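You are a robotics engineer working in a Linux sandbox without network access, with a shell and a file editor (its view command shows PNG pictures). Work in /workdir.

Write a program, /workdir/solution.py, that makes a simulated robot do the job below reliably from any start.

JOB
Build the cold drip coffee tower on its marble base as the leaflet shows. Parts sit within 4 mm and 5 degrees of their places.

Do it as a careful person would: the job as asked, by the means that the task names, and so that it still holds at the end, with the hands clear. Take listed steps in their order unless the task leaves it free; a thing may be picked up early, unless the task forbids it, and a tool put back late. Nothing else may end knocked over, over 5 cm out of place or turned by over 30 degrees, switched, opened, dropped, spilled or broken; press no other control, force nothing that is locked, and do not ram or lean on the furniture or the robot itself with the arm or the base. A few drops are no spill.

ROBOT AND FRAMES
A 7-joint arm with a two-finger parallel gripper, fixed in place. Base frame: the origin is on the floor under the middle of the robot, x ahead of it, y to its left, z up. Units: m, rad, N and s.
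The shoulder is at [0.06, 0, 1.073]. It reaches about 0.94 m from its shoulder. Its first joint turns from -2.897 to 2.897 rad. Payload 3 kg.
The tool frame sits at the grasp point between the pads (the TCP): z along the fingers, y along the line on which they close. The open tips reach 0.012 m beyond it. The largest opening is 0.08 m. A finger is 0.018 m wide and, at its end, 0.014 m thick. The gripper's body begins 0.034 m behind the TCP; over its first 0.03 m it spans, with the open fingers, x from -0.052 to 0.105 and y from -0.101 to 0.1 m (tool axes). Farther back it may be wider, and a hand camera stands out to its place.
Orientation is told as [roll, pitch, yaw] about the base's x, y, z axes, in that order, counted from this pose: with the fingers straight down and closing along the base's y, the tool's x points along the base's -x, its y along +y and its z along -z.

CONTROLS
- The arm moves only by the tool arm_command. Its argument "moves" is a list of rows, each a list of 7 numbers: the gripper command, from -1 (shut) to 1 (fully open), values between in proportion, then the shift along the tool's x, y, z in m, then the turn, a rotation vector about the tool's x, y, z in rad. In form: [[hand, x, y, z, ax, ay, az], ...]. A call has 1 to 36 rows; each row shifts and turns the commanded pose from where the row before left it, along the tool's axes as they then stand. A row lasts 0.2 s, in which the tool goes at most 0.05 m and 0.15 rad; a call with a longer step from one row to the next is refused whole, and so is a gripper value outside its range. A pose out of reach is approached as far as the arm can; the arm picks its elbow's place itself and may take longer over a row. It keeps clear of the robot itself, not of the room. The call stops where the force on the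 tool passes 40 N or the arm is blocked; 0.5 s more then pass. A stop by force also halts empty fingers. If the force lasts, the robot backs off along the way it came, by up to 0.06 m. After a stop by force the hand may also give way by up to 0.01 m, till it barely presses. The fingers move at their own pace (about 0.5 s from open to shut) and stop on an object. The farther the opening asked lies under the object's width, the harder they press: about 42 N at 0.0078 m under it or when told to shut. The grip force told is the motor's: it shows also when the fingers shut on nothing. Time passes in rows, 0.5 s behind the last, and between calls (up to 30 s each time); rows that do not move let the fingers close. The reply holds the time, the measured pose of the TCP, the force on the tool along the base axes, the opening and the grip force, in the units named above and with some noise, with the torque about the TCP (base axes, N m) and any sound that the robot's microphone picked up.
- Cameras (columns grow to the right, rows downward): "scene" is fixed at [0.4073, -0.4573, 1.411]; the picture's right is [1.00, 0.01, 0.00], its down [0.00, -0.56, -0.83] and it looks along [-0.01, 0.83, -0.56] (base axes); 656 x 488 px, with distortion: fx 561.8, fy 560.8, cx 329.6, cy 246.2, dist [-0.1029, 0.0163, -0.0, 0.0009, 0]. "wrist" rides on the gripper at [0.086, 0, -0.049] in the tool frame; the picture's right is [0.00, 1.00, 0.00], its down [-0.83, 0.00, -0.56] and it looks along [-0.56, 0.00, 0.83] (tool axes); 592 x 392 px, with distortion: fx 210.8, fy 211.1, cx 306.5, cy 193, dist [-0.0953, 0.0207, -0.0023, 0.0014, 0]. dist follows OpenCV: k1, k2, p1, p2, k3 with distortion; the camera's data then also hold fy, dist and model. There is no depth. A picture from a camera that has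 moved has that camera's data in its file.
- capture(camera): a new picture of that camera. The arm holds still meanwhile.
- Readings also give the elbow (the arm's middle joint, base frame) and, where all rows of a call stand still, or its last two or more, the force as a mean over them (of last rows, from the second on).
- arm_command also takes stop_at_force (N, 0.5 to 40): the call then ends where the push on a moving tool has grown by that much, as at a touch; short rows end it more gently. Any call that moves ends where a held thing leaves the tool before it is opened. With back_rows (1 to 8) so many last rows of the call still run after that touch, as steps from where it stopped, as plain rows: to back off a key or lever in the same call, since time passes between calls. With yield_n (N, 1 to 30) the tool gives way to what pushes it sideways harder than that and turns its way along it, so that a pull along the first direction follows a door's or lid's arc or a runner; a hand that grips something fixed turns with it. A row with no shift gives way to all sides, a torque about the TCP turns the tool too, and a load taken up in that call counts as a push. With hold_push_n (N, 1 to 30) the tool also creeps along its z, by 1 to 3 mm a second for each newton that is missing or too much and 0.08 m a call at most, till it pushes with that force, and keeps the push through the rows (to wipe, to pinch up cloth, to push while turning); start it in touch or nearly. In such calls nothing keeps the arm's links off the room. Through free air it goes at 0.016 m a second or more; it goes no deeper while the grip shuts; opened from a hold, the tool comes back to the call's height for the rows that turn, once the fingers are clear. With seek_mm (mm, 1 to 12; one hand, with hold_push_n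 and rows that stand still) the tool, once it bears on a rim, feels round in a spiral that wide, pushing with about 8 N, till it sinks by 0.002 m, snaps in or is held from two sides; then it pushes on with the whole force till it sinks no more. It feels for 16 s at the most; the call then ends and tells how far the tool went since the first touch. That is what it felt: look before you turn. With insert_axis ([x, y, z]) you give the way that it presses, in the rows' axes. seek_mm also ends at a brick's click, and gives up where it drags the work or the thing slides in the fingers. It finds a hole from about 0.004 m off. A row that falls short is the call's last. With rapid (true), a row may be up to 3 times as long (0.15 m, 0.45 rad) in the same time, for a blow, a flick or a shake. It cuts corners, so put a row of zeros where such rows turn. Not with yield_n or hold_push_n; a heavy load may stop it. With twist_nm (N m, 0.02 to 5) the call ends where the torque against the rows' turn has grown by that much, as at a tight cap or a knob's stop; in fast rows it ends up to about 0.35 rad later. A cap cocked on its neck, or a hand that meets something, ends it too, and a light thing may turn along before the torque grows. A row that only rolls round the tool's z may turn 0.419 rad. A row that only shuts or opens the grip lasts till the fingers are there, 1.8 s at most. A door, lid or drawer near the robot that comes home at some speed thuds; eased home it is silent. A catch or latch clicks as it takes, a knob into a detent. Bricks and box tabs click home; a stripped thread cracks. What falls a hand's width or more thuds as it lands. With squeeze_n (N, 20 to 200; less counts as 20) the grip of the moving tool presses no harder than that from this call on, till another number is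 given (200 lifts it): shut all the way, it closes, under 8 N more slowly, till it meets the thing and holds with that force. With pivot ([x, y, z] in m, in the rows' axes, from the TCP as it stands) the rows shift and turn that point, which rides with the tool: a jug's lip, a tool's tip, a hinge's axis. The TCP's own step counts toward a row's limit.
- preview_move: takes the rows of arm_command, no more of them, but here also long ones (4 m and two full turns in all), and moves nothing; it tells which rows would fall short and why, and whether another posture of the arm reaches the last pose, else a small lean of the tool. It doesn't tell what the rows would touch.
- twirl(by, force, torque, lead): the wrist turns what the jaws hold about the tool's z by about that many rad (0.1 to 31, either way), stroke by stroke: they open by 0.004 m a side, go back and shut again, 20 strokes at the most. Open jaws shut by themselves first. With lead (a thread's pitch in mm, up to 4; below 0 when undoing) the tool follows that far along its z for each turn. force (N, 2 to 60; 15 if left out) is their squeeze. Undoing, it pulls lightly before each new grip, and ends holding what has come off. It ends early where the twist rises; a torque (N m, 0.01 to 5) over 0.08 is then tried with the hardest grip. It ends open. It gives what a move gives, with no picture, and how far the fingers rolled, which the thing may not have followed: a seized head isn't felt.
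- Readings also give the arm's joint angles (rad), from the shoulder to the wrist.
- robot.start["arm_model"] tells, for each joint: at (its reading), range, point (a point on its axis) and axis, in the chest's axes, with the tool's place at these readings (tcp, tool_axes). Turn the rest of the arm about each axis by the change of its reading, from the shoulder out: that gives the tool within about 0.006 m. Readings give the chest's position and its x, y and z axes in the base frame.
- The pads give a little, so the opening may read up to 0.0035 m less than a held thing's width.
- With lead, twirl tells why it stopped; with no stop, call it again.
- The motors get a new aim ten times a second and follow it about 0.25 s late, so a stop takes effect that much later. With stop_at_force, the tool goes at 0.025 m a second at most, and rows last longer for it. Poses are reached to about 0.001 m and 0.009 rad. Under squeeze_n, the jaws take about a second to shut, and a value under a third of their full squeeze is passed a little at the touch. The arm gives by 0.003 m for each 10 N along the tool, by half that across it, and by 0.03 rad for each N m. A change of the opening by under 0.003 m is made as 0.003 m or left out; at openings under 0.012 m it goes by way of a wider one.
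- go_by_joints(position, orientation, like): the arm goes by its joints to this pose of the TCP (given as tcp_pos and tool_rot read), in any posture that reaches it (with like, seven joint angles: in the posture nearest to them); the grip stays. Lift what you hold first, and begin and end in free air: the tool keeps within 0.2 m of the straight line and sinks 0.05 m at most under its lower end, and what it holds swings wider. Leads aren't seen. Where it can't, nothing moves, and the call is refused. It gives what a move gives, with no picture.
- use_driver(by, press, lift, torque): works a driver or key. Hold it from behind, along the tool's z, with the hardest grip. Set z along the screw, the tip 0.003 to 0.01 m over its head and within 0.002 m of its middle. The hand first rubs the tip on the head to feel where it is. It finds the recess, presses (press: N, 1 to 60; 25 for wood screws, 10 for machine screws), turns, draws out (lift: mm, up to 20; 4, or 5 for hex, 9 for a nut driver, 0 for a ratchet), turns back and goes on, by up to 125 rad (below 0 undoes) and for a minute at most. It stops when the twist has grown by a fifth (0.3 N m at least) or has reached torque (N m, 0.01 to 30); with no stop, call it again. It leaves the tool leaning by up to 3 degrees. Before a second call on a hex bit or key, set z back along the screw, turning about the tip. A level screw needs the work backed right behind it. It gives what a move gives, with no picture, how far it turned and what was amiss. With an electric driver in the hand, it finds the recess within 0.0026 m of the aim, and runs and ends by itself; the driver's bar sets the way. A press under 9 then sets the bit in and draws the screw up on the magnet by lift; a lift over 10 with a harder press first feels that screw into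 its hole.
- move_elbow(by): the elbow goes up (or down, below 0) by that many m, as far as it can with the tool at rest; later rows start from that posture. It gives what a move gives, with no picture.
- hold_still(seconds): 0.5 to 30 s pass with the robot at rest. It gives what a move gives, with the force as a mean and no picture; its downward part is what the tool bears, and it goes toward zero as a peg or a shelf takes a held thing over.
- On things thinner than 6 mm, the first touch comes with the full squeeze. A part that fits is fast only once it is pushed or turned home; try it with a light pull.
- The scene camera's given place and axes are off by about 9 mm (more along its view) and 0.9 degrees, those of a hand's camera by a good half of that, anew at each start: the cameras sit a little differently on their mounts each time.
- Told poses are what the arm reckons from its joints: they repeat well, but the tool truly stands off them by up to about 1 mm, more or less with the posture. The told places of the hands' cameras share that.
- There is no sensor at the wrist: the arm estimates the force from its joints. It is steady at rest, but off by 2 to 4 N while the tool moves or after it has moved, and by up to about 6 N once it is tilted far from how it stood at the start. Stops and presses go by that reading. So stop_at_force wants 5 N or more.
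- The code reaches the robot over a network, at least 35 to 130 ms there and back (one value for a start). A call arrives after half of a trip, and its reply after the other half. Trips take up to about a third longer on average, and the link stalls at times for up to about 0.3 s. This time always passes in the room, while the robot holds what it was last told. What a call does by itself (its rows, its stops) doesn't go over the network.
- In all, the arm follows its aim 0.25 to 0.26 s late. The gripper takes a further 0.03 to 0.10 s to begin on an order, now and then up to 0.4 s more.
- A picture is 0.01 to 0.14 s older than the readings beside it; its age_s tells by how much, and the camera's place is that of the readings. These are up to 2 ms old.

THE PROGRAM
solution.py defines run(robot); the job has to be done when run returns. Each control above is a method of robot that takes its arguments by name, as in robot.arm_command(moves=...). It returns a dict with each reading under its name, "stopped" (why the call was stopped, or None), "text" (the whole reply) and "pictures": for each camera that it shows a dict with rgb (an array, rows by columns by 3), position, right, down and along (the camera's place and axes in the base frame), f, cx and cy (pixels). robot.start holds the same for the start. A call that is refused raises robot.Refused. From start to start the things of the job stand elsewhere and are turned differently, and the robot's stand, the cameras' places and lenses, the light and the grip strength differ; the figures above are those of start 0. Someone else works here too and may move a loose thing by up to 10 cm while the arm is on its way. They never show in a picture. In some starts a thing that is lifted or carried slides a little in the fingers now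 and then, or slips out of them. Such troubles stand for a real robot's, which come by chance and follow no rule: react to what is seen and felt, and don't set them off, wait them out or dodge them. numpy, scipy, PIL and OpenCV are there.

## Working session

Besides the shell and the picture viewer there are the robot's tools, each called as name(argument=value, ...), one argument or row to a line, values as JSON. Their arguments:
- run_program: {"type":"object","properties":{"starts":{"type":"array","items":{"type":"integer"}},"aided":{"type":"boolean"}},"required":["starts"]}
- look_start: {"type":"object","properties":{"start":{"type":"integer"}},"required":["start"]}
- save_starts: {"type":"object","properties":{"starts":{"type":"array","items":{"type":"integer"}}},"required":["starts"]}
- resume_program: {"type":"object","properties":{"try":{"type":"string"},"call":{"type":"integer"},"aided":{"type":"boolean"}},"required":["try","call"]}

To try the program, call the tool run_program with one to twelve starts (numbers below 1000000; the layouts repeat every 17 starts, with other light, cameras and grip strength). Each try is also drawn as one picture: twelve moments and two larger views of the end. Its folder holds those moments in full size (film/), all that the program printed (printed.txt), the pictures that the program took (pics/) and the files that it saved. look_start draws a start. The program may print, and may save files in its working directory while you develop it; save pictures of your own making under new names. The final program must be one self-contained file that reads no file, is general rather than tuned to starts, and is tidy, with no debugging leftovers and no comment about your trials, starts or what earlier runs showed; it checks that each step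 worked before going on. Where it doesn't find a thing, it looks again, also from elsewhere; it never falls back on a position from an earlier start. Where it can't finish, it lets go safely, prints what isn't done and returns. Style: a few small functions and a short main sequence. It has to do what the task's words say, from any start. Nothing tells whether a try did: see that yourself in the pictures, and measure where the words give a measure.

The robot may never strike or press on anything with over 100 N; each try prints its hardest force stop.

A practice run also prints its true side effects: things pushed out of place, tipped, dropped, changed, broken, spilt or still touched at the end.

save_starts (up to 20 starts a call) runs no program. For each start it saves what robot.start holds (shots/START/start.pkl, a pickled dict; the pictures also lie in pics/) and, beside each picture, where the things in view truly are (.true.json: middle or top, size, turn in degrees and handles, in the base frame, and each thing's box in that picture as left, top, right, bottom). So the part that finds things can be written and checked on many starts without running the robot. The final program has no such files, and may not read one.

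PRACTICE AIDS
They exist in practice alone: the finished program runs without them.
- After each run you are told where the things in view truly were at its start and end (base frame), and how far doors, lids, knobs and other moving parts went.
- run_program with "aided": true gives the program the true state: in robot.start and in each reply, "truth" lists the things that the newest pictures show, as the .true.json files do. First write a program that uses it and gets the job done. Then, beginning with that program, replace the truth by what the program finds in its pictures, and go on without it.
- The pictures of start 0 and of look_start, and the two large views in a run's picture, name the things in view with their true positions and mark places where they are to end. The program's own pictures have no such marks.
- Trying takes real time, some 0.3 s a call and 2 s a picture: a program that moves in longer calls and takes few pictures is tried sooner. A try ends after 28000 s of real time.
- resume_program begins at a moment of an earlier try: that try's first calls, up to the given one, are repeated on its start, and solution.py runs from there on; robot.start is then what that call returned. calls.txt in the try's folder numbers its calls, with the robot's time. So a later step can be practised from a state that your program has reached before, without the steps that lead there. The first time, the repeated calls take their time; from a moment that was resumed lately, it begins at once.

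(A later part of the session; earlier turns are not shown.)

```bash
cd /workdir && cat src/b_vision.py
```

```text
# ---------------------------------------------------------------- seeing

def sample(image, uv):
    return cv2.remap(image, uv.astype(np.float32), None, cv2.INTER_LINEAR)


class View:
    """A wrist picture and the tool's pose and opening when it was taken."""

    def __init__(self, picture, tool, opening, mount):
        self.lens, self.tool = {k: picture[k] for k in ("f", "fy", "cx", "cy", "dist")}, tool
        self.mount = mount      # shared by all views, so that calibrating it corrects them all
        self.rgb = cv2.GaussianBlur(picture["rgb"].astype(np.float32), (0, 0), 0.5)
        self.gx, self.gy = (cv2.Scharr(self.rgb, -1, *d) / 32 for d in ((1, 0), (0, 1)))
        self.open = np.zeros(self.rgb.shape[:2], np.float32)
        self.open[3:int(picture["cy"] + 0.78 * picture["fy"]), 3:-3] = 1
        for low, high in hand_boxes(opening)[:6]:
            corners = self.project(out_of(tool, np.array(list(product(*zip(low - MM, high + MM))))))
            cv2.fillConvexPoly(self.open, cv2.convexHull(np.rint(corners).astype(np.int32)), 0)

    @property
    def camera(self):
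        return self.tool @ self.mount

    def project(self, P):
        Q = into(self.camera, P)
        x, y = (np.clip(Q[..., i] / np.maximum(Q[..., 2], 1e-4), -2.5, 2.5) for i in (0, 1))
        k1, k2, p1, p2, k3 = self.lens["dist"]
        r = x * x + y * y
        scale = 1 + r * (k1 + r * (k2 + r * k3))
        u = x * scale + 2 * p1 * x * y + p2 * (r + 2 * x * x)
        v = y * scale + 2 * p2 * x * y + p1 * (r + 2 * y * y)
        return np.stack([self.lens["f"] * u + self.lens["cx"], self.lens["fy"] * v + self.lens["cy"]], -1)

    def shows(self, uv):
        return sample(self.open, uv.reshape(len(uv), -1, 2)).reshape(uv.shape[:-1]) > 0.99

    def pixels(self, P):
        uv = self.project(P)
        return sample(self.rgb, uv)[self.shows(uv)]

    def colours(self, wood):
        """How far each pixel has each of the kit's colours, judged against the table's."""
        red, light, blue = np.moveaxis(np.log((self.rgb + 10) / (wood + 10)), -1, 0)
        red, blue = red - light, blue - light

        def ramp(value, none, full):
            return np.clip((value - none) / (full - none), 0, 1)
        brass = ramp(blue, -0.12, -0.45) * ramp(red, 0.22, 0.14) * ramp(light, -0.9, -0.6)
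        return {"pale": ramp(red, -0.05, -0.12) * ramp(blue, 0.04, 0.13) * ramp(light, -1.3, -0.9),
                "dark": ramp(light, -0.15, -0.4) * ramp(red, -0.08, -0.02) * ramp(red, 0.6, 0.4) * (1 - brass),
                "black": ramp(light, -0.4, -1.0) * ramp(red, 0.12, 0.04),
                "wood": ramp(abs(red), 0.1, 0.06) * ramp(abs(blue), 0.16, 0.1) * ramp(light, -0.5, -0.3),
                "red": ramp(red, 0.4, 0.7), "brass": brass}


def hidden(P, view, scene):
    """Which points lie behind an opaque part, as the camera sees them."""
    ray = view.camera[:3, 3] - P
    along = np.minimum(np.geomspace(1.5 * MM, 0.3, 36) / norm(ray, axis=1, keepdims=True), 1)
    Q = P[:, None] + ray[:, None] * along[..., None]
    low, high = Q.min((0, 1)), Q.max((0, 1))
    behind = np.zeros(len(P), bool)
    for part in scene:
        T = part.pose(view.tool)
        size = part.shape.blocks.sum(1).max() + part.shape.height * np.sin(tilt(T))
        if part.shape.opaque and norm((T[:3, 3] - np.clip(T[:3, 3], low, high))[:2]) < size:
            behind |= part.shape.contains(into(T, Q)).any(1)
    return behind


def scan(part, pivot, view, scene, offsets):
    """Edge strength across the part's visible outline, and the outline's shift (px) per
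    unit of twist of the part about the pivot and of the camera."""
    T, camera = part.pose(view.tool), view.camera
    outline = part.shape.outline(into(T, camera[:3, 3]))
    P, tangent = out_of(T, outline[:, :3]), outline[:, 3:] @ T[:3, :3].T
    uv = view.project(P)
    seen = view.shows(uv)
    if seen.any():
        seen[seen] = ~hidden(P[seen], view, {part, *scene})
    if not seen.any():
        return np.zeros((0, len(offsets))), np.zeros((0, 12))
    P, tangent, uv = P[seen], tangent[seen], uv[seen]
    slope = np.stack([view.project(P + d) - uv for d in np.eye(3) * 1e-5], -1) / 1e-5
    along = unit(np.einsum("nij,nj->ni", slope, tangent))
    across = along[:, ::-1] * [1, -1]
    at = uv[:, None] + offsets[:, None] * across[:, None]
    gx, gy = (cv2.remap(g, at.astype(np.float32), None, cv2.INTER_CUBIC) for g in (view.gx, view.gy))
    edge, skew = (norm(gx * d[:, :1, None] + gy * d[:, 1:, None], axis=2) for d in (across, along))
    pull = np.einsum("ni,nij->nj", across, slope)
    by_part, by_camera = (np.c_[pull @ F[:3, :3], np.cross(P - F[:3, 3], pull) @ F[:3, :3]] for F in (pivot, camera))
    return np.sqrt(np.maximum(edge ** 2 - 2 * skew ** 2, 0)) * view.shows(at), np.c_[by_part, -by_camera]


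def scan_all(group, views, scene, span):
    """A group of parts moves as one: about the TCP if it is held, else about its first part's middle."""
    offsets = np.arange(-2 * span, 2 * span + 1) / 2
    scans = [scan(part, view.tool if part.held else frame(group[0].middle), view, scene, offsets)
             for part in group for view in views]
    return offsets, *map(np.vstack, zip(*scans))


def nudge(group, d):
    pivot = np.eye(4) if group[0].held else frame(group[0].middle)
    for part in group:
        part.T = pivot @ twist(d) @ inv(pivot) @ part.T


def saturate(edge):
    return edge ** 2 / (edge ** 2 + 36)


def nearest_edges(offsets, edge, width):
    """For each outline point the offset and strength of the best edge within about width."""
    left, mid, right = edge[:, :-2], edge[:, 1:-1], edge[:, 2:]
    peak = (mid > left) & (mid >= right)
    place = offsets[1:-1] + peak * 0.25 * (right - left) / np.maximum(2 * mid - left - right, 1e-6)
    strength = peak * saturate(mid) * np.sqrt(mid / (mid.max(1, keepdims=True) + 1e-6))
    best = np.arange(len(edge)), (strength * np.exp(-0.5 * (place / width) ** 2)).argmax(1)
    return place[best], strength[best]


def snap(group, views, scene, sigma):
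    """Moves the group, by a few sigma at most, to where its outline meets the most edges."""
    J = scan_all(group, views, scene, 1)[2][:, :6]
    if len(J) < 12:
        return
    span = int(np.clip(3 * norm(J * sigma, axis=1).max(), 4, 45))
    _, edge, J = scan_all(group, views, scene, span)
    noise = np.r_[np.zeros((1, 6)), np.random.default_rng(0).uniform(-2.5, 2.5, (900, 6))] * sigma
    best = np.zeros(6)
    for scale in (1, 0.3, 0.1):
        blurred = gaussian_filter1d(saturate(edge), 1 + scale * span / 8, axis=1)
        trial = best + scale * noise
        column = np.clip(np.rint(2 * (trial @ J[:, :6].T + span)).astype(int), 0, 4 * span)
        merit = blurred[np.arange(len(J)), column].mean(1) - 0.003 * norm(trial / (sigma + 1e-9), axis=1) ** 2
        best = trial[merit.argmax()]
    nudge(group, best)


def refine(group, views, scene, sigma, camera_sigma=(0,) * 6, widths=(1.5, 1, 0.7)):
    """Least-squares fit of the outline to the edges; sigma says how far each of the six
    freedoms may stray. Returns the share of the outline that then lies on edges."""
    sigma, total = np.r_[sigma, camera_sigma], np.zeros(12)
    for width in widths:
        offsets, edge, J = scan_all(group, views, scene, int(2 * width + 1.7))
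        if len(J) < 12:
            return np.nan
        miss, strength = nearest_edges(offsets, edge, width)
        J, step = J * sigma, np.zeros(12)
        for _ in range(5):
            near = 1 / (1 + ((miss - J @ step) / (0.6 * width)) ** 2)
            weighted = J.T * strength * near * min(1, 60 * len(views) / len(J))
            step = np.linalg.solve(weighted @ J + np.eye(12), weighted @ miss - total)
        total += step
        nudge(group, (step * sigma)[:6])
        views[0].mount[:] = views[0].mount @ twist((step * sigma)[6:])
    return np.mean(strength * near)


def leeway(shift, lift, tip=0.0, turn=0.0):
    return np.array([shift * MM, shift * MM, lift * MM, tip, tip, turn])


def measure(group, views, scene, sigma):
    snap(group, views, scene, sigma)
    return refine(group, views, scene, sigma)


def refit(part, poses, views, scene, sigma):
    """Fits the part from each of these poses, and keeps the first fit unless another is clearly better."""
    trials = [replace(part, T=T) for T in poses]
    supports = np.nan_to_num([refine([trial], views, scene, sigma, widths=(2.5, 1.5, 1, 0.7)) for trial in trials])
    best = np.argmax(supports - 0.04 * (np.arange(len(trials)) > 0))
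    part.T = trials[best].T
    return supports[best]


def swivels(part):
    """The part's pose and, unless it is round, some that are turned about its axis."""
    angles = sorted(np.arange(-10, 11) * 0.02, key=abs) if part.shape.profile is None else [0]
    return [part.T @ upright((0, 0, 0), angle) for angle in angles]


def support_in(view, group, scene):
    """The share of the group's outline that lies on edges in one view; nan if it is out of sight."""
    return refine(group, [view], scene, np.zeros(6), widths=[0.7])


def evidence(group, views, scene):
    """Measures the group in the nearest views. Returns its support, which two of them must share."""
    views = sorted(views, key=lambda view: apart(view.camera, group[0].T))[:5]
    overall = measure(group, views, scene, leeway(4, 2, 0.04, 0.1) if group[0].fallen else leeway(4, 1, 0, 0.04))
    singles = np.nan_to_num([support_in(view, group, scene) for view in views])
    return min(np.nan_to_num(overall), np.sort(singles)[-2])


class Map:
    """The views' colours, projected onto level planes over the table."""
    STEP = 3 * MM

    def __init__(self, views, centre, size, table):
        self.views, self.layers = views, {}
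        reach = self.STEP * np.arange(-int(size / self.STEP), int(size / self.STEP) + 1)
        self.cells = np.stack(np.meshgrid(centre[0] + reach, centre[1] + reach, 0, indexing="ij"), -1)[:, :, 0]
        wood = np.median(np.vstack([view.pixels(table) for view in views]), 0)
        self.colours = [view.colours(wood) for view in views]

    def layer(self, colour, z):
        if z not in self.layers:
            P = self.cells + UP * (TABLE + z)
            sums, count = dict.fromkeys(self.colours[0], 0), 0.2
            for view, colours in zip(self.views, self.colours):
                uv, ray = view.project(P), view.camera[:3, 3] - P
                weight = view.shows(uv) * (ray[..., 2] / norm(ray, axis=-1)) ** 3
                sums, count = {c: sums[c] + weight * sample(colours[c], uv) for c in sums}, count + weight
            self.layers[z] = {c: (sums[c] / count).astype(np.float32) for c in sums}
        return self.layers[z][colour]

    def likeness(self, shape, yaw):
        total = 0
        for colour, weight, points in shape.paint:
            cell = np.rint(out_of(upright((0, 0, 0), yaw), points)[:, :2] / self.STEP).astype(int)
            half = abs(cell).max()
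            kernel = np.zeros((2 * half + 1, 2 * half + 1), np.float32)
            np.add.at(kernel, tuple((cell + half).T), weight / len(cell))
            total = total + cv2.filter2D(self.layer(colour, round(points[0, 2] / 0.006) * 0.006), -1, kernel)
        return total / sum(max(weight, 0) for _, weight, _ in shape.paint)

    def guesses(self, shape, count, yaws=np.arange(0, np.pi, 0.07)):
        """The places whose colours are most like the shape's, each with its likeness."""
        yaws = yaws if shape.profile is None else [0.0]
        maps = np.array([self.likeness(shape, yaw) for yaw in yaws])
        on_table = np.clip(cv2.blur(self.layer("wood", 0), (61, 61)) / 0.25, 0, 1) if shape in KIT else 1
        best = maps.max(0) * on_table
        peak = (best == maximum_filter(best, int(shape.blocks[0, 1:].sum() / self.STEP) + 5)) & (best > 0.12)
        cells = sorted(zip(*np.nonzero(peak)), key=lambda cell: -best[cell])[:count]
        return [(best[c], Part(shape, upright(self.cells[c] + UP * TABLE, yaws[maps[:, c[0], c[1]].argmax()])))
                for c in cells]

    def fallen_guesses(self, shape, tip):
        """Poses, tipped this far, in which the shape would cover something that is not table."""
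        lying = Part(shape, resting(shape, (0, 0), 0, tip))
        P = lattice((-0.09, -0.06, 0), (0.09, 0.06, 0.1), 2 * MM)
        away = distance_transform_edt(~shape.contains(into(lying.T, P + UP * TABLE)).any(2), 2 * MM)
        P = P[:, :, 0] + UP * (lying.middle[2] - TABLE)
        shadow = replace(shape, profile=None, paint=[("wood", -1, P[away == 0]), ("wood", 1, P[abs(away - 0.01) < 0.005])])
        return [(likeness, Part(shape, resting(shape, spot.T[:3, 3], yaw, tip)))
                for yaw in np.arange(24) * np.pi / 12 for likeness, spot in self.guesses(shadow, 20, [yaw])]

    def bare(self, P):
        """Whether the table top was seen at these places."""
        return sample(self.layer("wood", 0), (P - self.cells[0, 0])[..., 1::-1] / self.STEP) > 0.2


def find(chart, wanted, known):
    """Looks for the wanted shapes on the chart, apart from the known parts."""
    def vacant(part, others):
        return all(p.shape.gap(into(p.T, part.T[:3, 3])) > part.shape.blocks[0, 2] / 2 for p in others)

    found = []
    for shape in dict.fromkeys(wanted):
        for likeness, part in chart.guesses(shape, 3 * KIT.count(shape) + 3):
            if vacant(part, known) and (support := evidence([part], chart.views, known)) > 0.25:
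                found.append((support * likeness, part))
    parts, wanted = [], list(wanted)
    for _, part in sorted(found, key=lambda item: -item[0]):
        if part.shape in wanted and vacant(part, parts):
            wanted.remove(part.shape)
            parts.append(part)
    return parts


def rack_under(posts):
    """The rack, from its row of posts; its y axis points away from the robot."""
    feet = np.array([post.T[:3, 3] for post in posts])
    middle = feet.mean(0)
    back = np.cross(UP, np.linalg.svd((feet - middle) * [1, 1, 0])[2][0])
    back *= np.sign(back @ (middle - SHOULDER))
    return Part(RACK, upright([*(middle - 27 * MM * back)[:2], TABLE], heading(back) - np.pi / 2))


def card(T):
    """A leaflet's stand: a board that leans back over its foot plate, on two props."""
    return [Part(PLATE, T), Part(BOARD, T @ twist([0, -0.092, 0.002, -0.52, 0, 0])),
            Part(PROPS, T @ twist([0, 0.054, -0.008, 0.28, 0, 0])), Part(OVERHANG, T @ frame([0, 0.051, 0]))]


def find_cards(chart, rack, parts):
    """The leaflets' stands behind the rack, each facing the way that fits the pictures."""
    found = []
    for _, plate in chart.guesses(PLATE, 8, heading(rack.T[:, 0]) + np.arange(-0.2, 0.2, 0.015)):
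        measure([plate], chart.views, parts, leeway(8, 1, turn=0.02))
        for way in (card(plate.T), card(plate.T @ upright((0, 0, 0), np.pi))):
            support = refine(way[1:2], chart.views, parts, leeway(2, 2), widths=(4, 3, 2, 1, 0.7))
            if support > 0.3:
                found.append((support, way))
    cards = []
    for support, way in sorted(found, key=lambda item: -item[0]):
        if all(apart(way[0].T, other.T) > 0.3 for other in cards):
            cards += way
            D.log("card", support, np.r_[way[0].T[:2, 3] * 1000, np.degrees(heading(way[0].T[:, 0]))])  #D
    return cards


def bare_spots(chart, parts):
    """Places between the parts where there is nothing on the table."""
    spots = np.array([[*(a.T + b.T)[:2, 3] / 2, TABLE] for a, b in combinations(parts, 2)])
    return spots[chart.bare(spots[:, None] + patch(0, 20, 0)).all(1)]
```

```bash
cd /workdir && cat src/c_planning.py src/d_arm.py
```

```text
# ---------------------------------------------------------------- planning

# From each joint to the next, and on to the TCP; the joints turn about z and y by turns.
LINKS = np.array([[0, 0, 0], [0, 0, 0], [0.0825, 0, 0.316], [-0.0825, 0, 0.384], [0, 0, 0], [-0.088, 0, 0], [0, 0, 0.207]])
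UPPER_ARM, FOREARM, STRETCH = norm(LINKS[2]), norm(LINKS[3]), 0.706
# The joints are kept off their stops, and the wrist off the straight pose in which it locks.
LIMITS = np.array([[-2.7, 2.7], [-1.6, 1.6], [-1, 1], [0.7, 2.97], [-2.6, 2.6], [0.2, 3.0], [-3.5, 1.9]])


def tool_at(angles):
    T = frame(SHOULDER)
    for i, (angle, link) in enumerate(zip(angles, LINKS)):
        T = T @ twist(angle * np.eye(6)[5 - i % 2]) @ frame(link)
    return T


def arm_joints(T):
    """Elbow, wrist, flange and the forearm's axis for this tool pose, with the elbow up."""
    axis = T[:3, 2]
    wrist = flange = T[:3, 3] - LINKS[6, 2] * axis
    for _ in range(5):
        x, y, z = wrist - SHOULDER
        d, slope = norm([x, y, z]), np.arctan2(z, np.hypot(x, y))
        rise, fall = (np.arccos(min((a * a + d * d - b * b) / (2 * a * d), 1))
                      for a, b in ((UPPER_ARM, FOREARM), (FOREARM, UPPER_ARM)))
        upper, fore = (np.array([x, y, np.hypot(x, y) * np.tan(a)]) * np.cos(a) / np.hypot(x, y)
                       for a in (slope + rise, slope - fall + np.arctan(LINKS[3, 0] / LINKS[3, 2])))
        across = fore - axis * (axis @ fore)
        wrist = flange + LINKS[5, 0] * across / norm(across)
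    return SHOULDER + UPPER_ARM * upper, wrist, flange, fore


def posture(T):
    """The joint angles for this tool pose, with the elbow up."""
    elbow, wrist, _, fore = arm_joints(T)
    swing = heading(wrist - SHOULDER)
    upper, lower = (np.arctan2(v[0] * np.cos(swing) + v[1] * np.sin(swing), v[2]) for v in (elbow - SHOULDER, fore))
    upper, lower = upper - np.arctan(LINKS[2, 0] / LINKS[2, 2]), wrap(lower, 0)
    roll, bend, spin = (Rotation.from_euler("ZY", [swing, lower]).inv() * Rotation.from_matrix(T[:3, :3])).as_euler("ZYZ")
    return np.array([swing, upper, 0, lower - upper, roll, bend, wrap(spin, LIMITS[6].mean() - np.pi)])


def orientation(T):
    return Rotation.from_matrix(T[:3, :3] * [-1, 1, -1]).as_euler("xyz")


def coordinates(T):
    """Radius, azimuth, height, yaw from the azimuth and lean of a tool pose."""
    (_, pitch, yaw), azimuth = orientation(T), heading(T[:3, 3] - SHOULDER)
    return np.array([norm((T[:3, 3] - SHOULDER)[:2]), azimuth, T[2, 3], wrap(yaw - azimuth, -2.35), -pitch])


def from_coordinates(radius, azimuth, z, turn, lean):
    return tool_pose(polar(radius, azimuth, z), azimuth + turn, lean)


def reachable(T):
    angles = posture(T)
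    within = (LIMITS[:, 0] < angles) & (angles < LIMITS[:, 1])
    return within.all() and norm(tool_at(angles)[:3, 3] - T[:3, 3]) < 5 * MM


def raised(T, height):
    """The pose lifted by this much, and drawn in as far as the arm's reach demands."""
    T = frame(UP * height) @ T
    arm = arm_joints(T)[1] - SHOULDER
    excess = norm(arm[:2]) - np.sqrt(max(STRETCH ** 2 - arm[2] ** 2, 0.04))
    return frame(-unit(arm * [1, 1, 0]) * max(excess, 0)) @ T


@lru_cache
def hand_points(opening):
    """Points on the skin of the hand; the fourth column is 1 on the fingers."""
    points = []
    for i, (low, high) in enumerate(hand_boxes(opening)):
        P = lattice(low, high, 9 * MM if high[2] > -50 * MM else 15 * MM).reshape(-1, 3)
        P = P[((P == high) | (P == low) & [True, True, False]).any(1)]
        points.append(np.c_[P, np.full(len(P), i < 6)])
    return np.vstack(points)


def arm_spheres(T):
    elbow, wrist, flange, _ = arm_joints(T)
    left, back = np.cross(unit(flange - wrist), T[:3, 2]), unit(elbow - wrist)
    links = [(elbow, wrist, 0.062, 14), (wrist, flange, 0.06, 4), (flange, T[:3, 3] - 0.14 * T[:3, 2], 0.05, 4),
             (wrist + 0.08 * left, wrist + 0.07 * left + 0.14 * back, 0.056, 6)]
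    return np.vstack([np.c_[np.linspace(a, b, n), np.full(n, r)] for a, b, r, n in links])


def clearance(T, opening, scene, load=None, touched=()):
    """Least distance of the hand, the arm and its load from the scene. Each thing counts as
    solid down to the table; the fingers may come close to those that are to be touched."""
    hand, spheres = hand_points(opening), arm_spheres(T)
    P = np.r_[spheres[:, :3], out_of(T, hand[:, :3])]
    if load is not None:
        P = np.r_[P, out_of(T @ load.T, load.shape.edges[::2, :3] * [1, 1, 0])]
    radius, close = np.zeros(len(P)), np.ones(len(P), bool)
    radius[:len(spheres)] = spheres[:, 3]
    close[:len(spheres) + len(hand)] = np.r_[np.zeros(len(spheres)), hand[:, 3]]
    room = min(0.04, (P[~close, 2] - TABLE).min())
    for part in scene:
        bound = part.shape.blocks.sum(1).max() + part.shape.height * np.sin(tilt(part.T)) + room + radius
        near = (P[:, 2] - radius < part.top + room + 0.01) & (abs(P[:, 0] - part.T[0, 3]) < bound)
        near &= (abs(P[:, 1] - part.T[1, 3]) < bound) & ~(close & (part in touched))
        if near.any():
            Q = into(part.T, P[near])
            gap, above = part.shape.gap(Q), Q[:, 2] - part.shape.height
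            distance = np.hypot(np.maximum(gap, 0), np.maximum(above, 0)) + np.minimum(np.maximum(gap, above), 0)
            room = min(room, (distance - radius[near]).min())
    return room


def column_clearance(T, opening, scene, load, touched, enough):
    """Clearance at a working pose and on the way up from it."""
    if not (reachable(T) and reachable(frame(UP * 0.04) @ T)):
        return -1.0
    room = clearance(T, opening, scene, None, touched)
    for height in (0.04, 0.08, 0.12, 0.17, 0.23, 0.3):
        above = raised(T, height)
        if room > enough and (height == 0.04 or apart(above, T) > MM):
            room = min(room, clearance(above, opening, [p for p in scene if p not in touched], load))
    return room


def best_pose(poses, room_at):
    """Of (awkwardness, pose) pairs the one that best trades comfort against clearance,
    with its clearance. room_at(pose, enough) may stop early once it falls under enough."""
    ample, worth = 14 * MM, 4 / (14 * MM)
    best, best_room, best_merit = None, -1.0, -np.inf
    for awkward, pose in sorted(poses, key=lambda item: item[0]):
        enough = max((best_merit + awkward) / worth, 0)
        if enough >= ample:
            break
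        room = room_at(pose, enough)
        if room > enough:
            best, best_room, best_merit = pose, room, min(room, ample) * worth - awkward
    return best, best_room


def awkwardness(T):
    turn, lean = coordinates(T)[3:5]
    return 0.12 * turn ** 2 + 1.5 * abs(lean)


def grip_poses(part, rack):
    """Grips all round the part; some are square to the rack, as the narrow gaps are."""
    grip = GRIPS[part.shape]
    leans = [lean for lean in np.arange(-4, 5) * 0.15 if abs(lean) <= grip.lean + 0.01]
    for turn, lean, side in product(np.radians(np.arange(0, 360, 10)), leans, (1, -1) if grip.offset else (0,)):
        if part.shape is not SHELF or abs(np.cos(turn)) > 0.7:
            yaw = heading((part if part.shape is SHELF else rack).T[:, 0]) + turn
            height = (grip.tips + 12 * np.cos(lean) + 9 * abs(np.sin(lean))) * MM
            aside = side * grip.offset * MM * np.array([-np.sin(yaw), np.cos(yaw), 0])
            yield tool_pose(part.T[:3, 3] + UP * height + aside, yaw, lean)


def beneath(shape, T, scene):
    """The parts that one of this shape stands on or in at T."""
    return [p for p in scene if p.shape in KIT and p.shape.gap(into(p.T, T[:3, 3])) < 0
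            or shape is SHELF and p.shape is POST and apart(p.T, T) < 0.09 and p.top < T[2, 3] + 5 * MM]


def plan_placing(load, goal, scene, enough=0.0):
    """The tool pose that puts the held part at the goal, and its clearance."""
    turns = (0, np.pi) if load.shape is SHELF else np.radians(np.arange(0, 360, 15))
    poses = [goal @ upright((0, 0, 0), turn) @ inv(load.T) for turn in turns]
    touched, opening = beneath(load.shape, goal, scene), GRIPS[load.shape].release * MM
    return best_pose([(awkwardness(T), T) for T in poses],
                     lambda T, least: column_clearance(T, opening, scene, load, touched, max(least, enough)))


def plan_grip(part, goal, scene, tried=()):
    """A tool pose that grips the part and can also put it at the goal, and its clearance.
    Poses like those that were tried before come last."""
    others, rack = [p for p in scene if p is not part], next(p for p in scene if p.shape is RACK)
    touched = [part] + beneath(part.shape, part.T, others) + [rack] * (part.shape in (POST, NEEDLE, FINIAL))

    def room_at(T, enough):
        load = Part(part.shape, inv(T) @ part.T, held=True)
        room = column_clearance(T, GRIPS[part.shape].opening * MM, others + [part], load, touched, enough)
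        return room if room <= enough else min(room, plan_placing(load, goal, others, enough)[1])

    def cost(T):
        return awkwardness(T) + 2 * sum(apart(T, old) < 0.01 and angle_between(T, old) < 0.5 for old in tried)
    return best_pose([(cost(T), T) for T in grip_poses(part, rack)], room_at)


def choose(shape, goal, loose, rest, tried=()):
    """Grip, clearance and part for that one of the loose parts of this shape which is best got at.
    One that sits askew on the goal has to be taken first."""
    parts = [part for part in loose if part.shape is shape]
    plans = [(*plan_grip(part, goal, loose + rest, tried), part)
             for part in [p for p in parts if apart(p.T, goal) < 0.02] or parts]
    return max(plans, key=lambda plan: plan[1], default=(None, -1.0, None))


def rehearse(steps, tower, loose, fixed):
    """Goes through the steps in thought. Returns the clearance that each loose part will have."""
    rooms = {}
    for step in steps:
        goal = seat(step, tower)
        _, room, part = choose(step.shape, goal, [p for p in loose if p not in rooms], tower + fixed)
        if part:
            rooms[part] = room
        tower = tower + [Part(step.shape, goal)]
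    return rooms


def roomiest(spots, scene, shape):
    """A few poses on these spots, well apart, where the shape stands farthest from all else."""
    poses = []
    for _ in range(5):
        gaps = np.min([part.shape.gap(into(part.T, spots)) for part in scene + [Part(shape, T) for T in poses]], 0)
        if len(spots) and gaps.max() > shape.blocks.sum(1).max() + 0.015:
            poses.append(upright(spots[gaps.argmax()]))
    return poses


def vantage(T, scene):
    """The pose, raised as far as it takes to keep well clear of the scene."""
    T = raised(T, 0)
    while clearance(T, 0.0, scene) < 0.03:
        T = raised(T, 0.02)
    return T


def shaft(T, level):
    """Poses from T up to this level, as straight up as the arm's reach allows."""
    height = level - T[2, 3]
    return [T] + [raised(T, h) for h in np.linspace(0, height, int(height / 0.045) + 2)[1:] if h > MM]


def sweep(start, goal, step):
    """Evenly spaced postures from one tool pose to another, at most step apart in any joint."""
    a, b = posture(start), posture(goal)
    return np.linspace(a, b, int(abs(b - a).max() / step) + 2)


def crossing(start, goal, opening, scene, load):
    """The lowest level at which the arm can swing from above start to above goal."""
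    for level in np.arange(max(start[2, 3], goal[2, 3], 0.92 + (load.T[2, 3] if load else 0)), 1.36, 0.025):
        postures = sweep(shaft(start, level)[-1], shaft(goal, level)[-1], 0.05)
        if all(clearance(tool_at(angles), opening, scene, load) > 0.025 for angles in postures):
            return level
    raise Trouble("there is no clear way for the arm")


# ---------------------------------------------------------------- moving

SQUEEZE, TOUCH = 45, 8      # N


class Arm:
    """Moves the tool to poses in the base frame and takes wrist pictures."""

    def __init__(self, robot):
        self.robot, self.hand = robot, 1.0
        self.load = None            # the held part
        self.read(robot.start)
        self.aim = self.pose        # the commanded pose
        self.trim = np.zeros(3)     # what has to be added to it to make up for friction
        picture = robot.start["pictures"]["wrist"]
        axes = Rotation.from_matrix(np.c_[picture["right"], picture["down"], picture["along"]])
        self.mount = inv(self.pose) @ frame(picture["position"], axes.as_matrix())

    def read(self, reply):
        """Takes in a reply and checks the hold. Returns whether the call ran to its end."""
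        (roll, pitch, yaw), stopped = reply["tool_rot"], reply.get("stopped") or ""
        self.pose, self.opening = tool_pose(reply["tcp_pos"], yaw, -pitch, roll), reply["gripper_width"]
        self.force = np.array(reply["contact_force"])  #D
        if stopped:
            D.log("touch" if "as much as was asked" in stopped else stopped[:90], self.force, self.pose[:3, 3])  #D
            self.aim = self.pose
        if self.load and (self.opening < MM or "left the tool" in stopped):
            name, self.load, self.aim = self.load.shape.name, None, self.pose
            raise Trouble(f"the {name} has slipped out of the fingers")
        return not stopped

    def move(self, poses, rest=0, **options):
        """Follows the poses, then rests for some rows. Returns whether nothing stopped it."""
        rows = []
        for pose in poses:
            step, self.aim = inv(self.aim) @ pose, pose
            turn = Rotation.from_matrix(step[:3, :3]).as_rotvec()
            count = int(max(norm(step[:3, 3]) / 0.049, norm(turn) / 0.148)) + 1
            shifts = Rotation.from_rotvec(-np.outer(range(count), turn) / count).apply(step[:3, 3])
            rows += [[*shift / count, *turn / count] for shift in shifts]
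        rows = [[self.hand, *map(float, row)] for row in rows + [[0] * 6] * rest]
        return all(self.read(self.robot.arm_command(moves=rows[first:first + 36], squeeze_n=SQUEEZE, **options))
                   for first in range(0, len(rows), 36))

    def go(self, poses, **options):
        """Moves through free air and makes sure of arriving."""
        for _ in range(4):
            free = self.move(poses, rest=2, **options)
            shift, turn = norm((poses[-1] - self.pose)[:3, 3]), angle_between(poses[-1], self.pose)
            if free and shift < 2 * MM and turn < 0.02:
                return
            D.log("miss", shift * 1000, turn, coordinates(poses[-1]), coordinates(self.pose))  #D
            self.aim, poses = self.pose, poses[-1:]
            if not free or shift > 0.02:
                break
        raise Trouble("the arm did not get where it was sent")

    def swing(self, goal):
        """Goes to the goal by the joints, which also keeps the elbow up."""
        for angles in sweep(self.pose, goal, 1.2)[1:]:
            pose = tool_at(angles)
            reply = self.robot.go_by_joints(position=pose[:3, 3].tolist(), orientation=orientation(pose).tolist(),
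                                            like=angles.tolist())
            if not self.read(reply):
                raise Trouble("the arm was stopped on its way")
            self.aim = pose

    def settle(self, pose, tip):
        """Brings tip, a point in the tool frame, exactly where the pose has it. The joints
        stick on tiny corrections, so the same short approach is repeated with a new trim.
        Returns whether nothing was in the way."""
        aside = frame(2 * MM * (UP + unit(np.cross(UP, pose[:3, 3] - SHOULDER))))
        self.trim = np.zeros(3)
        for attempt in range(6):
            if not self.move([aside @ frame(self.trim) @ pose, frame(self.trim) @ pose], stop_at_force=TOUCH):
                return False
            miss = out_of(self.pose, tip) - out_of(pose, tip)
            D.step(self, pose, tip)  #D
            if norm(miss[:2]) < (0.25 + 0.05 * attempt) * MM:
                break
            self.trim -= 0.8 * np.clip(miss, -1.5 * MM, 1.5 * MM)
        self.trim[2] = self.aim[2, 3] - self.pose[2, 3]
        return True

    def lower(self, poses):
        """Steps down through the poses. Returns whether nothing was in the way."""
        for pose in poses:
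            free = self.move([frame(self.trim) @ pose], stop_at_force=TOUCH)
            D.step(self, pose, None)  #D
            if not free or self.pose[2, 3] - pose[2, 3] > 1.8 * MM:
                return False
        return True

    def rise(self, height):
        self.move([frame(UP * height) @ self.aim], stop_at_force=2 * TOUCH)

    def grip(self, opening):
        self.hand = float(np.clip(opening / 0.04 - 1, -1, 1))
        self.move([], rest=3)

    def look(self):
        picture = self.robot.capture(camera="wrist")["pictures"]["wrist"]
        return View(picture, self.pose, self.opening, self.mount)
```

```bash
cd /workdir && cat src/e_job.py; cat dev/build.py; cat dev/dbg.py
```

```text
# ---------------------------------------------------------------- taking stock

class Bench:
    """The arm, and what it has seen of the things on the table."""

    def __init__(self, robot):
        self.arm = Arm(robot)
        self.tower, self.loose, self.fixed = [], [], []
        self.spots, self.tried = [], []                 # bare places on the table; grips used so far
        self.origin = None                              # where the held part was taken from
        scene = robot.start["pictures"]["scene"]
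        watched = scene["position"] + scene["along"] * (TABLE + 0.02 - scene["position"][2]) / scene["along"][2]
        self.azimuth = heading(watched - SHOULDER)      # of the middle of the work top
        self.table = np.array([[polar(r, self.azimuth + a, TABLE) for a in np.arange(-0.6, 0.6, 0.02)]
                               for r in np.arange(0.42, 0.7, 0.01)])

    @property
    def scene(self):
        return self.tower + self.loose + self.fixed

    @property
    def parts(self):
        return self.tower + self.loose + ([self.arm.load] if self.arm.load else [])

    @property
    def missing(self):
        return list((Counter(KIT) - Counter(part.shape for part in self.parts)).elements())

    @property
    def steps_left(self):
        return STEPS[max(len(self.tower) - 1, 0):]

    def view_from(self, pose):
        """Goes up, across and down to the pose, and takes a picture there."""
        arm, level = self.arm, max(self.arm.pose[2, 3], pose[2, 3])
        if apart(arm.pose, pose) > 0.03 or angle_between(arm.pose, pose) > 0.1:
            level = crossing(arm.pose, pose, round(arm.opening, 3), self.scene, self.arm.load)
            arm.go(shaft(arm.pose, level))
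            arm.swing(shaft(pose, level)[-1])
        arm.go(shaft(pose, level)[::-1], stop_at_force=2 * TOUCH)
        return arm.look()

    def tour(self, poses):
        """Pictures from these poses, taken with the fingers shut."""
        self.arm.hand = -1.0
        poses = [vantage(pose, self.scene) for pose in poses]
        return [self.view_from(pose) for pose in poses if reachable(pose)]

    def survey(self, turn=0.0):
        """Pictures of the whole work top."""
        side = 1 if wrap(coordinates(self.arm.pose)[1] - self.azimuth) < 0 else -1
        stops = [(0.49, a, -0.3) for a in (-0.75, -0.25, 0.25, 0.75)]
        stops += [(0.66, a, -0.15) for a in (0.7, 0.35, 0, -0.35, -0.7)]
        return self.tour([from_coordinates(r, self.azimuth + side * a - turn / 8, 1.06, turn, lean)
                          for r, a, lean in stops])

    def look_around(self, place):
        """Pictures of one place from several sides."""
        yaws = heading(place - SHOULDER) + np.array([-1.1, 0, 1.1, 2.2])
        return self.tour([tool_pose([*place[:2], 0.96], yaw, -0.1) for yaw in yaws])

    def chart(self, views):
        return Map(views, polar(0.6, self.azimuth, 0), 0.66, self.table)


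def calibrate(bench, views):
    """Finds the base, and from more views of it how the camera sits on the hand."""
    stops = [(0, 1.0, 0, 0), (0, 0.92, 1.3, 0), (0.04, 0.93, 0, -0.35),
             (0, 0.92, 0, 0), (0, 0.92, -1.3, 0), (-0.05, 0.93, 0, 0.25)]
    for _, base in bench.chart(views).guesses(BASE, 1):
        radius, azimuth = coordinates(base.T)[:2]
        more = bench.tour([from_coordinates(radius + out, azimuth, z, turn, lean) for out, z, turn, lean in stops])
        support = refine([base], views + more, [], leeway(10, 5, 0, 0.1), [0.005] * 3 + [0.012] * 3,
                         (8, 8, 5, 3, 2, 1, 0.7, 0.7))
        D.log("calibrated", support, D.err(base), bench.arm.mount[:3, 3] * 1000)  #D
        if support > 0.35:
            bench.tower = [base]


def update(bench, chart):
    """Follows the base, should it have been shifted, and adds the missing parts that the chart shows."""
    for _, base in chart.guesses(BASE, 1):
        if apart(base.T, bench.tower[0].T) > 3 * MM:
            old, moved = bench.tower[0].T, [replace(part) for part in bench.tower]
            nudge(moved, [*(base.T - old)[:2, 3], 0, 0, 0, wrap(2 * heading((inv(old) @ base.T)[:, 0])) / 2])
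            if evidence(moved, chart.views, bench.loose) > 0.3:
                bench.tower = moved
                D.log("tower followed", D.err(moved[0]))  #D
    found = find(chart, bench.missing, bench.parts)
    bench.loose += found
    D.log("found", [(p.shape.name, D.err(p)) for p in found], "missing", [s.name for s in bench.missing])  #D


def search(bench):
    """Looks all over for what is missing, from two sides."""
    for turn in (0.8, -0.8):
        if bench.missing:
            update(bench, bench.chart(bench.survey(turn)))


def take_stock(bench):
    for turn in (0, 0.8, -0.8):
        views = bench.survey(turn)
        calibrate(bench, views)
        if bench.tower:
            break
    else:
        raise Trouble("the base was not found")
    chart = bench.chart(views)
    update(bench, chart)
    search(bench)
    posts = [part for part in bench.loose if part.shape is POST]
    if len(posts) < 2:
        raise Trouble("the posts were not found")
    rack = rack_under(posts)
    bench.fixed = [rack] + find_cards(chart, rack, bench.parts)
    bench.spots = bare_spots(chart, bench.loose)


# ---------------------------------------------------------------- handling a part

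SIDESTEPS = [MM * r * np.array([np.cos(a), np.sin(a), 0]) for r, count in ((0, 2), (1, 4), (2, 6))
             for a in np.arange(count) * 2 * np.pi / count + r]
SNUG = np.array([0.7 * MM, MM, 0.5 * MM, 0.012, 0.005, 0.01])       # the play of a part in the fingers
FILTER_DROP = 11 * MM       # the fingers have no room to take the filter any deeper into the cup


def column(T, top, bottom, step):
    """Poses straight above T, from height top (left out) down to bottom."""
    count = max(int(np.ceil((top - bottom) / step)), 1)
    return [frame(UP * height) @ T for height in np.linspace(top, bottom, count + 1)[1:]]


def pick(bench, part, grip):
    arm, rule, views = bench.arm, GRIPS[part.shape], []
    hold = inv(part.T) @ grip
    above = part.shape.height - rule.tips * MM
    arm.hand = rule.opening / 40 - 1
    bench.tried.append(grip)
    for height in (0.08, 0.018):
        views.append(bench.view_from(raised(part.T @ hold, above + height)))
        measure([part], views, bench.parts, leeway(2, 0.7, turn=0.02))
        support = support_in(views[-1], [part], bench.parts)
        D.log(" seen", support, D.err(part))  #D
        if not support > 0.22:
            bench.loose.remove(part)
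            raise Trouble(f"the {part.shape.name} is not where it was")
    bench.loose.remove(part)
    if not (arm.settle(raised(part.T @ hold, above + 0.012), np.zeros(3))
            and arm.lower(column(part.T @ hold, above + 0.012, 0, 6 * MM))):
        raise Trouble(f"something is in the way to the {part.shape.name}")
    arm.grip(0)
    D.log(" width", arm.opening, arm.force)  #D
    if not max(rule.width - 5, 1) < arm.opening / MM < rule.width + 4:
        arm.grip(rule.opening * MM)
        raise Trouble(f"the fingers did not get the {part.shape.name}")
    arm.load, bench.origin = Part(part.shape, inv(arm.pose) @ part.T, held=True), part.T
    arm.rise(0.035)


def measure_load(load, view):
    """The held part mostly sits as it was gripped, but it may have slid down, swivelled or tipped."""
    before = load.T  #D
    refit(load, [frame(-slide * view.tool[2, :3]) @ load.T for slide in np.arange(0, 22, 1.5) * MM], [view], [], SNUG)
    support, tipped = refit(load, swivels(load), [view], [], SNUG), replace(load)
    if (other := measure([tipped], [view], [], 4 * SNUG * [1, 0.3, 1, 0.5, 4, 0.5])) > support + 0.1:
        load.T = tipped.T
    D.log(" held", support, D.err(load, view.tool), D.change(before, load.T), "SLID" if norm((before - load.T)[:3, 3]) > 3 * MM or angle_between(before, load.T) > 0.035 else "", f"tipped {other:.2f}" if load.T is tipped.T else "")  #D


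def facing(bench, goal):
    """The turn of the held part on the goal that leaves the hand the most room."""
    pose, room = plan_placing(bench.arm.load, goal, bench.scene)
    D.log(" placing", room * 1000, pose is not None and coordinates(pose)[3:])  #D
    if pose is None:
        raise Trouble(f"there is no room to set the {bench.arm.load.shape.name} down")
    return inv(goal) @ pose @ bench.arm.load.T


def hover(bench, goal, height):
    view = bench.view_from(raised(goal @ inv(bench.arm.load.T), height))
    measure_load(bench.arm.load, view)
    return view


def sink(bench, goal, depth, hole=None):
    """Lowers the held part onto the goal, which lies depth under the first rim; under that rim
    it makes for a second hole, if given. Returns whether the part got home, else draws it back."""
    arm, load = bench.arm, bench.arm.load
    pose, top = goal @ inv(load.T), depth + 3 * MM
    drop = FILTER_DROP if load.shape is FILTER and depth else 0
    shift = np.zeros(3) if hole is None else (hole - goal[:3, 3]) * [1, 1, 0]
    if arm.settle(frame(UP * top) @ pose, load.T[:3, 3]):
        arm.lower([frame(shift * (T[2, 3] - pose[2, 3] < depth - 6 * MM)) @ T
                   for T in column(pose, top, drop or -6 * MM, 2.5 * MM)])
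    above = (arm.pose @ load.T)[2, 3] - goal[2, 3]
    D.log(" down", above * 1000, D.err(load, arm.pose), arm.force)  #D
    home = -4 * MM < above < max(3.5 * MM, depth / 3)
    if not home:
        arm.rise(depth + 0.009 - above)
    return home


def let_go(bench):
    """Opens the fingers and draws them up clear of the part."""
    arm, shape = bench.arm, bench.arm.load.shape
    arm.load = None
    arm.rise(arm.pose[2, 3] - arm.aim[2, 3])
    arm.grip(GRIPS[shape].release * MM)
    if shape is FILTER and arm.pose[2, 3] > TABLE + 0.1:
        arm.grip(0)
    arm.rise(shape.height - GRIPS[shape].tips * MM + 0.015)


def put_down(bench, goal):
    """Stands the held part on the table, or in the rack."""
    goal, shape = goal @ facing(bench, goal), bench.arm.load.shape
    depth = 26 * MM if bench.fixed[0].shape.gap(into(bench.fixed[0].T, goal[:3, 3])) < 0 else 0
    for height in (0.04, 0.015):
        hover(bench, goal, depth + height)
    if not any(sink(bench, frame(sidestep) @ goal, depth) for sidestep in SIDESTEPS[:6]):
        raise Trouble(f"the {shape.name} cannot be put down")
    let_go(bench)
    bench.loose.append(Part(shape, goal))


def put_back(bench):
    """Stands what is still held where it came from, or else on a bare spot."""
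    for goal in [bench.origin, *roomiest(bench.spots, bench.scene, bench.arm.load.shape)] if bench.arm.load else []:
        with suppress(Trouble):
            if bench.arm.load:
                put_down(bench, goal)


# ---------------------------------------------------------------- the job

def measure_tower(bench, views, parts=()):
    """Fits the tower as a whole, then these of its parts, which have a little play."""
    measure(bench.tower, views, bench.parts, leeway(1, 0.7, 0, 0.006))
    support = support_in(views[-1], bench.tower, bench.parts)
    D.log(" tower", support, D.err(bench.tower[0]))  #D
    if not support > 0.2:
        raise Trouble("the tower is not where it was")
    for part in parts:
        before = part.T  #D
        refine([part], views, bench.parts, leeway(0.4, 0, 0, 0.005))
        D.log(" under", part.shape.name, D.err(part), D.change(before, part.T))  #D


def set_in(bench, step):
    """Seats the held part in the tower, feeling around if it catches on a rim."""
    tower, depth = bench.tower, step.depth * MM
    spin = facing(bench, seat(step, tower))
    views = [hover(bench, seat(step, tower) @ spin, depth + 0.045)]
    measure_tower(bench, views)
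    for sidestep in SIDESTEPS:
        views = [views[0], hover(bench, seat(step, tower) @ spin, depth + 0.009)]
        measure_tower(bench, views, [tower[i] for i in step.on + step.below])
        hole = tower[step.below[0]].T[:3, 3] + sidestep if step.below else None
        if sink(bench, frame(sidestep) @ seat(step, tower) @ spin, depth, hole):
            return let_go(bench)
    raise Trouble(f"the {step.shape.name} does not go in")


def inspect(bench, step):
    """Looks at the part that was just set in, from several sides if need be."""
    view, part = bench.view_from(raised(bench.arm.pose, 0.02)), Part(step.shape, seat(step, bench.tower))
    measure(bench.tower, [view], bench.parts + [part], leeway(1, 0.7, 0, 0.006))
    goal = part.T = seat(step, bench.tower)
    support = refit(part, swivels(part), [view], bench.parts, leeway(0.6, 0, 0, 0.01))
    D.log(" placed", support, D.err(part), D.change(goal, part.T))  #D
    bench.loose.append(part)
    if not (support > 0.2 or evidence([part], [view] + bench.look_around(goal[:3, 3]), bench.tower) > 0.2):
        bench.loose.remove(part)
        raise Trouble(f"the {step.shape.name} is not seen in its place")
    if apart(part.T, goal) > 3 * MM or step.shape is SHELF and angle_between(part.T, goal) > 0.025:
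        raise Trouble(f"the {step.shape.name} sits askew")
    bench.tower.append(bench.loose.pop())


def build(bench, step):
    grip, room, part = choose(step.shape, seat(step, bench.tower), bench.loose, bench.tower + bench.fixed, bench.tried)
    D.log("STEP", len(bench.tower), step.shape.name, room * 1000, grip is not None and coordinates(grip)[3:5])  #D
    if grip is None:
        raise Trouble(f"no {step.shape.name} was found within reach")
    pick(bench, part, grip)
    set_in(bench, step)
    inspect(bench, step)


def make_room(bench):
    """Moves aside the parts that the growing tower would put out of the hand's reach."""
    rooms = rehearse(bench.steps_left, bench.tower, bench.loose, bench.fixed)
    D.log("rooms", [(p.shape.name[:3], round(r * 1000)) for p, r in rooms.items()])  #D
    for part in [p for p in rooms if rooms[p] < 3 * MM and p.shape not in (POST, NEEDLE)]:
        others, best, plan = [p for p in bench.loose if p is not part], max(rooms[part], 0), None
        for spot in roomiest(bench.spots, bench.tower + others + bench.fixed, part.shape):
            grip, room = plan_grip(part, spot, bench.scene, bench.tried)
            then = rehearse(bench.steps_left, bench.tower, others + [Part(part.shape, spot)], bench.fixed)
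            room = min([room] + [then[p] for p in then if then[p] < rooms.get(p, np.inf) - MM])
            D.log(" spot", spot[:2, 3], room * 1000)  #D
            if room > best + MM * bool(plan):
                best, plan = room, (grip, spot)
        if plan:
            D.log("STEP", 0, part.shape.name, "ASIDE", best * 1000, coordinates(plan[0])[3:5])  #D
            pick(bench, part, plan[0])
            put_down(bench, plan[1])


def recover(bench):
    """Puts back what is still held and looks around again."""
    here = bench.arm.pose[:3, 3]
    put_back(bench)
    if bench.arm.load:
        raise Trouble(f"the {bench.arm.load.shape.name} cannot be put down")
    update(bench, bench.chart(bench.look_around(here)))
    search(bench)


def assemble(bench):
    """Works through the steps; after a setback it looks around and takes the step again."""
    setbacks = Counter()
    while bench.steps_left:
        try:
            if setbacks:
                recover(bench)
            make_room(bench)
            for step in bench.steps_left:
                build(bench, step)
        except (Trouble, bench.arm.robot.Refused):
            D.log("TROUBLE", sys.exc_info()[1])  #D
            setbacks[len(bench.tower)] += 1
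            if setbacks[len(bench.tower)] > 4:
                raise


def run(robot):
    robot = D.wrap(robot)  #D
    bench = Bench(robot)
    try:
        take_stock(bench)
        assemble(bench)
    except (Trouble, robot.Refused) as trouble:
        print(f"Not done, because {trouble}: {', '.join(step.shape.name for step in bench.steps_left)}")
        put_back(bench)
    finally:  #D
        D.save()  #D
    with suppress(Trouble, robot.Refused):
        bench.tour([from_coordinates(0.33, bench.azimuth, 1.1, 0, 0)])      # the hand clear of the tower
    D.save()  #D
import glob,sys,re
src=''.join(open(f).read() for f in sorted(glob.glob('/workdir/src/[a-z]_*.py')))
if sys.argv[1:]==['final']:
    src=''.join(l for l in src.splitlines(True) if not l.rstrip().endswith('#D'))
else:
    src=src.replace('\nMM = 0.001',"\nimport sys; sys.path.insert(0,'/workdir/dev')\nfrom dbg import D\nMM = 0.001",1)
open('/workdir/solution.py','w').write(src)
compile(src,'solution.py','exec'); print(len(src.splitlines()),'lines')
import numpy as np,pickle,time
NAME={'filter':'disc'}
def fmt(x):
    if isinstance(x,(float,np.floating)): return f'{x:.3g}' if abs(x)<100 else f'{x:.0f}'
    if isinstance(x,np.ndarray): return '['+' '.join(f'{v:.2f}' if abs(v)<10 else f'{v:.1f}' for v in x.ravel())+']'
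    if isinstance(x,(list,tuple)): return '('+' '.join(map(fmt,x))+')'
    return str(x)
class Proxy:
    def __init__(s,r,d): s._r=r; s._d=d; s.start=r.start; s.Refused=r.Refused; d.calls.append(('start',{},r.start)); d.truth=r.start.get('truth',[])
    def __getattr__(s,n):
        f=getattr(s._r,n)
        def g(**k):
            r=f(**k); s._d.calls.append((n,k,r))
            if n=='capture': s._d.truth=r.get('truth',[])
            if r.get('heard'): s._d.log('HEARD',r['heard'])
            return r
        return g
class Dbg:
    def __init__(s): s.calls=[]; s.truth=[]; s.lines=[]; s.notes=[]; s.echo=False; s.store=True; s.hook=None
    def wrap(s,r): s.calls=[]; s.lines=[]; return Proxy(r,s)
    def log(s,*a):
        l=f'{len(s.calls)-1} '+' '.join(map(fmt,a)); s.lines.append(l)
        if s.echo: print(l,flush=True)
    def err(s,p,tool=None):
        T=p.pose(tool); n=NAME.get(p.shape.name,p.shape.name); h=.036 if n=='base' else p.shape.height
        c=T[:3,3]+T[:3,2]*h/2
        L=[t for t in s.truth if t['name'].split()[-1]==n]
        if not L: return '-'
        t=min(L,key=lambda t:np.linalg.norm(c-t['centre']))
        e=(c-t['centre'])*1000; o='<'+' '.join(f'{v:.1f}' for v in e)
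        if n in('base','shelf'): o+=f" y{(np.degrees(np.arctan2(T[1,0],T[0,0]))-t['yaw']+90)%180-90:.1f}"
        if t['tilt']: o+=f" T{t['tilt']}"
        return o+'>'
    def change(s,A,B):
        d=np.linalg.inv(A)@B
        return 'd'+fmt((B[:3,3]-A[:3,3])*1000)+f' tilt {np.degrees(np.arccos(min(1,d[2,2]))):.1f}'
    def step(s,arm,pose,tip):
        t=np.r_[np.zeros(3) if tip is None else tip,1]
        s.log('    .',(arm.pose@t-pose@t)[:3]*1000,arm.trim[:2]*1000,arm.force,f'z={pose[2,3]:.4f}')
    def save(s):
        if s.store:
            open('log.txt','w').write('\n'.join(s.lines)+'\n'); pickle.dump(s.calls,open('calls.pkl','wb'))
D=Dbg()
```

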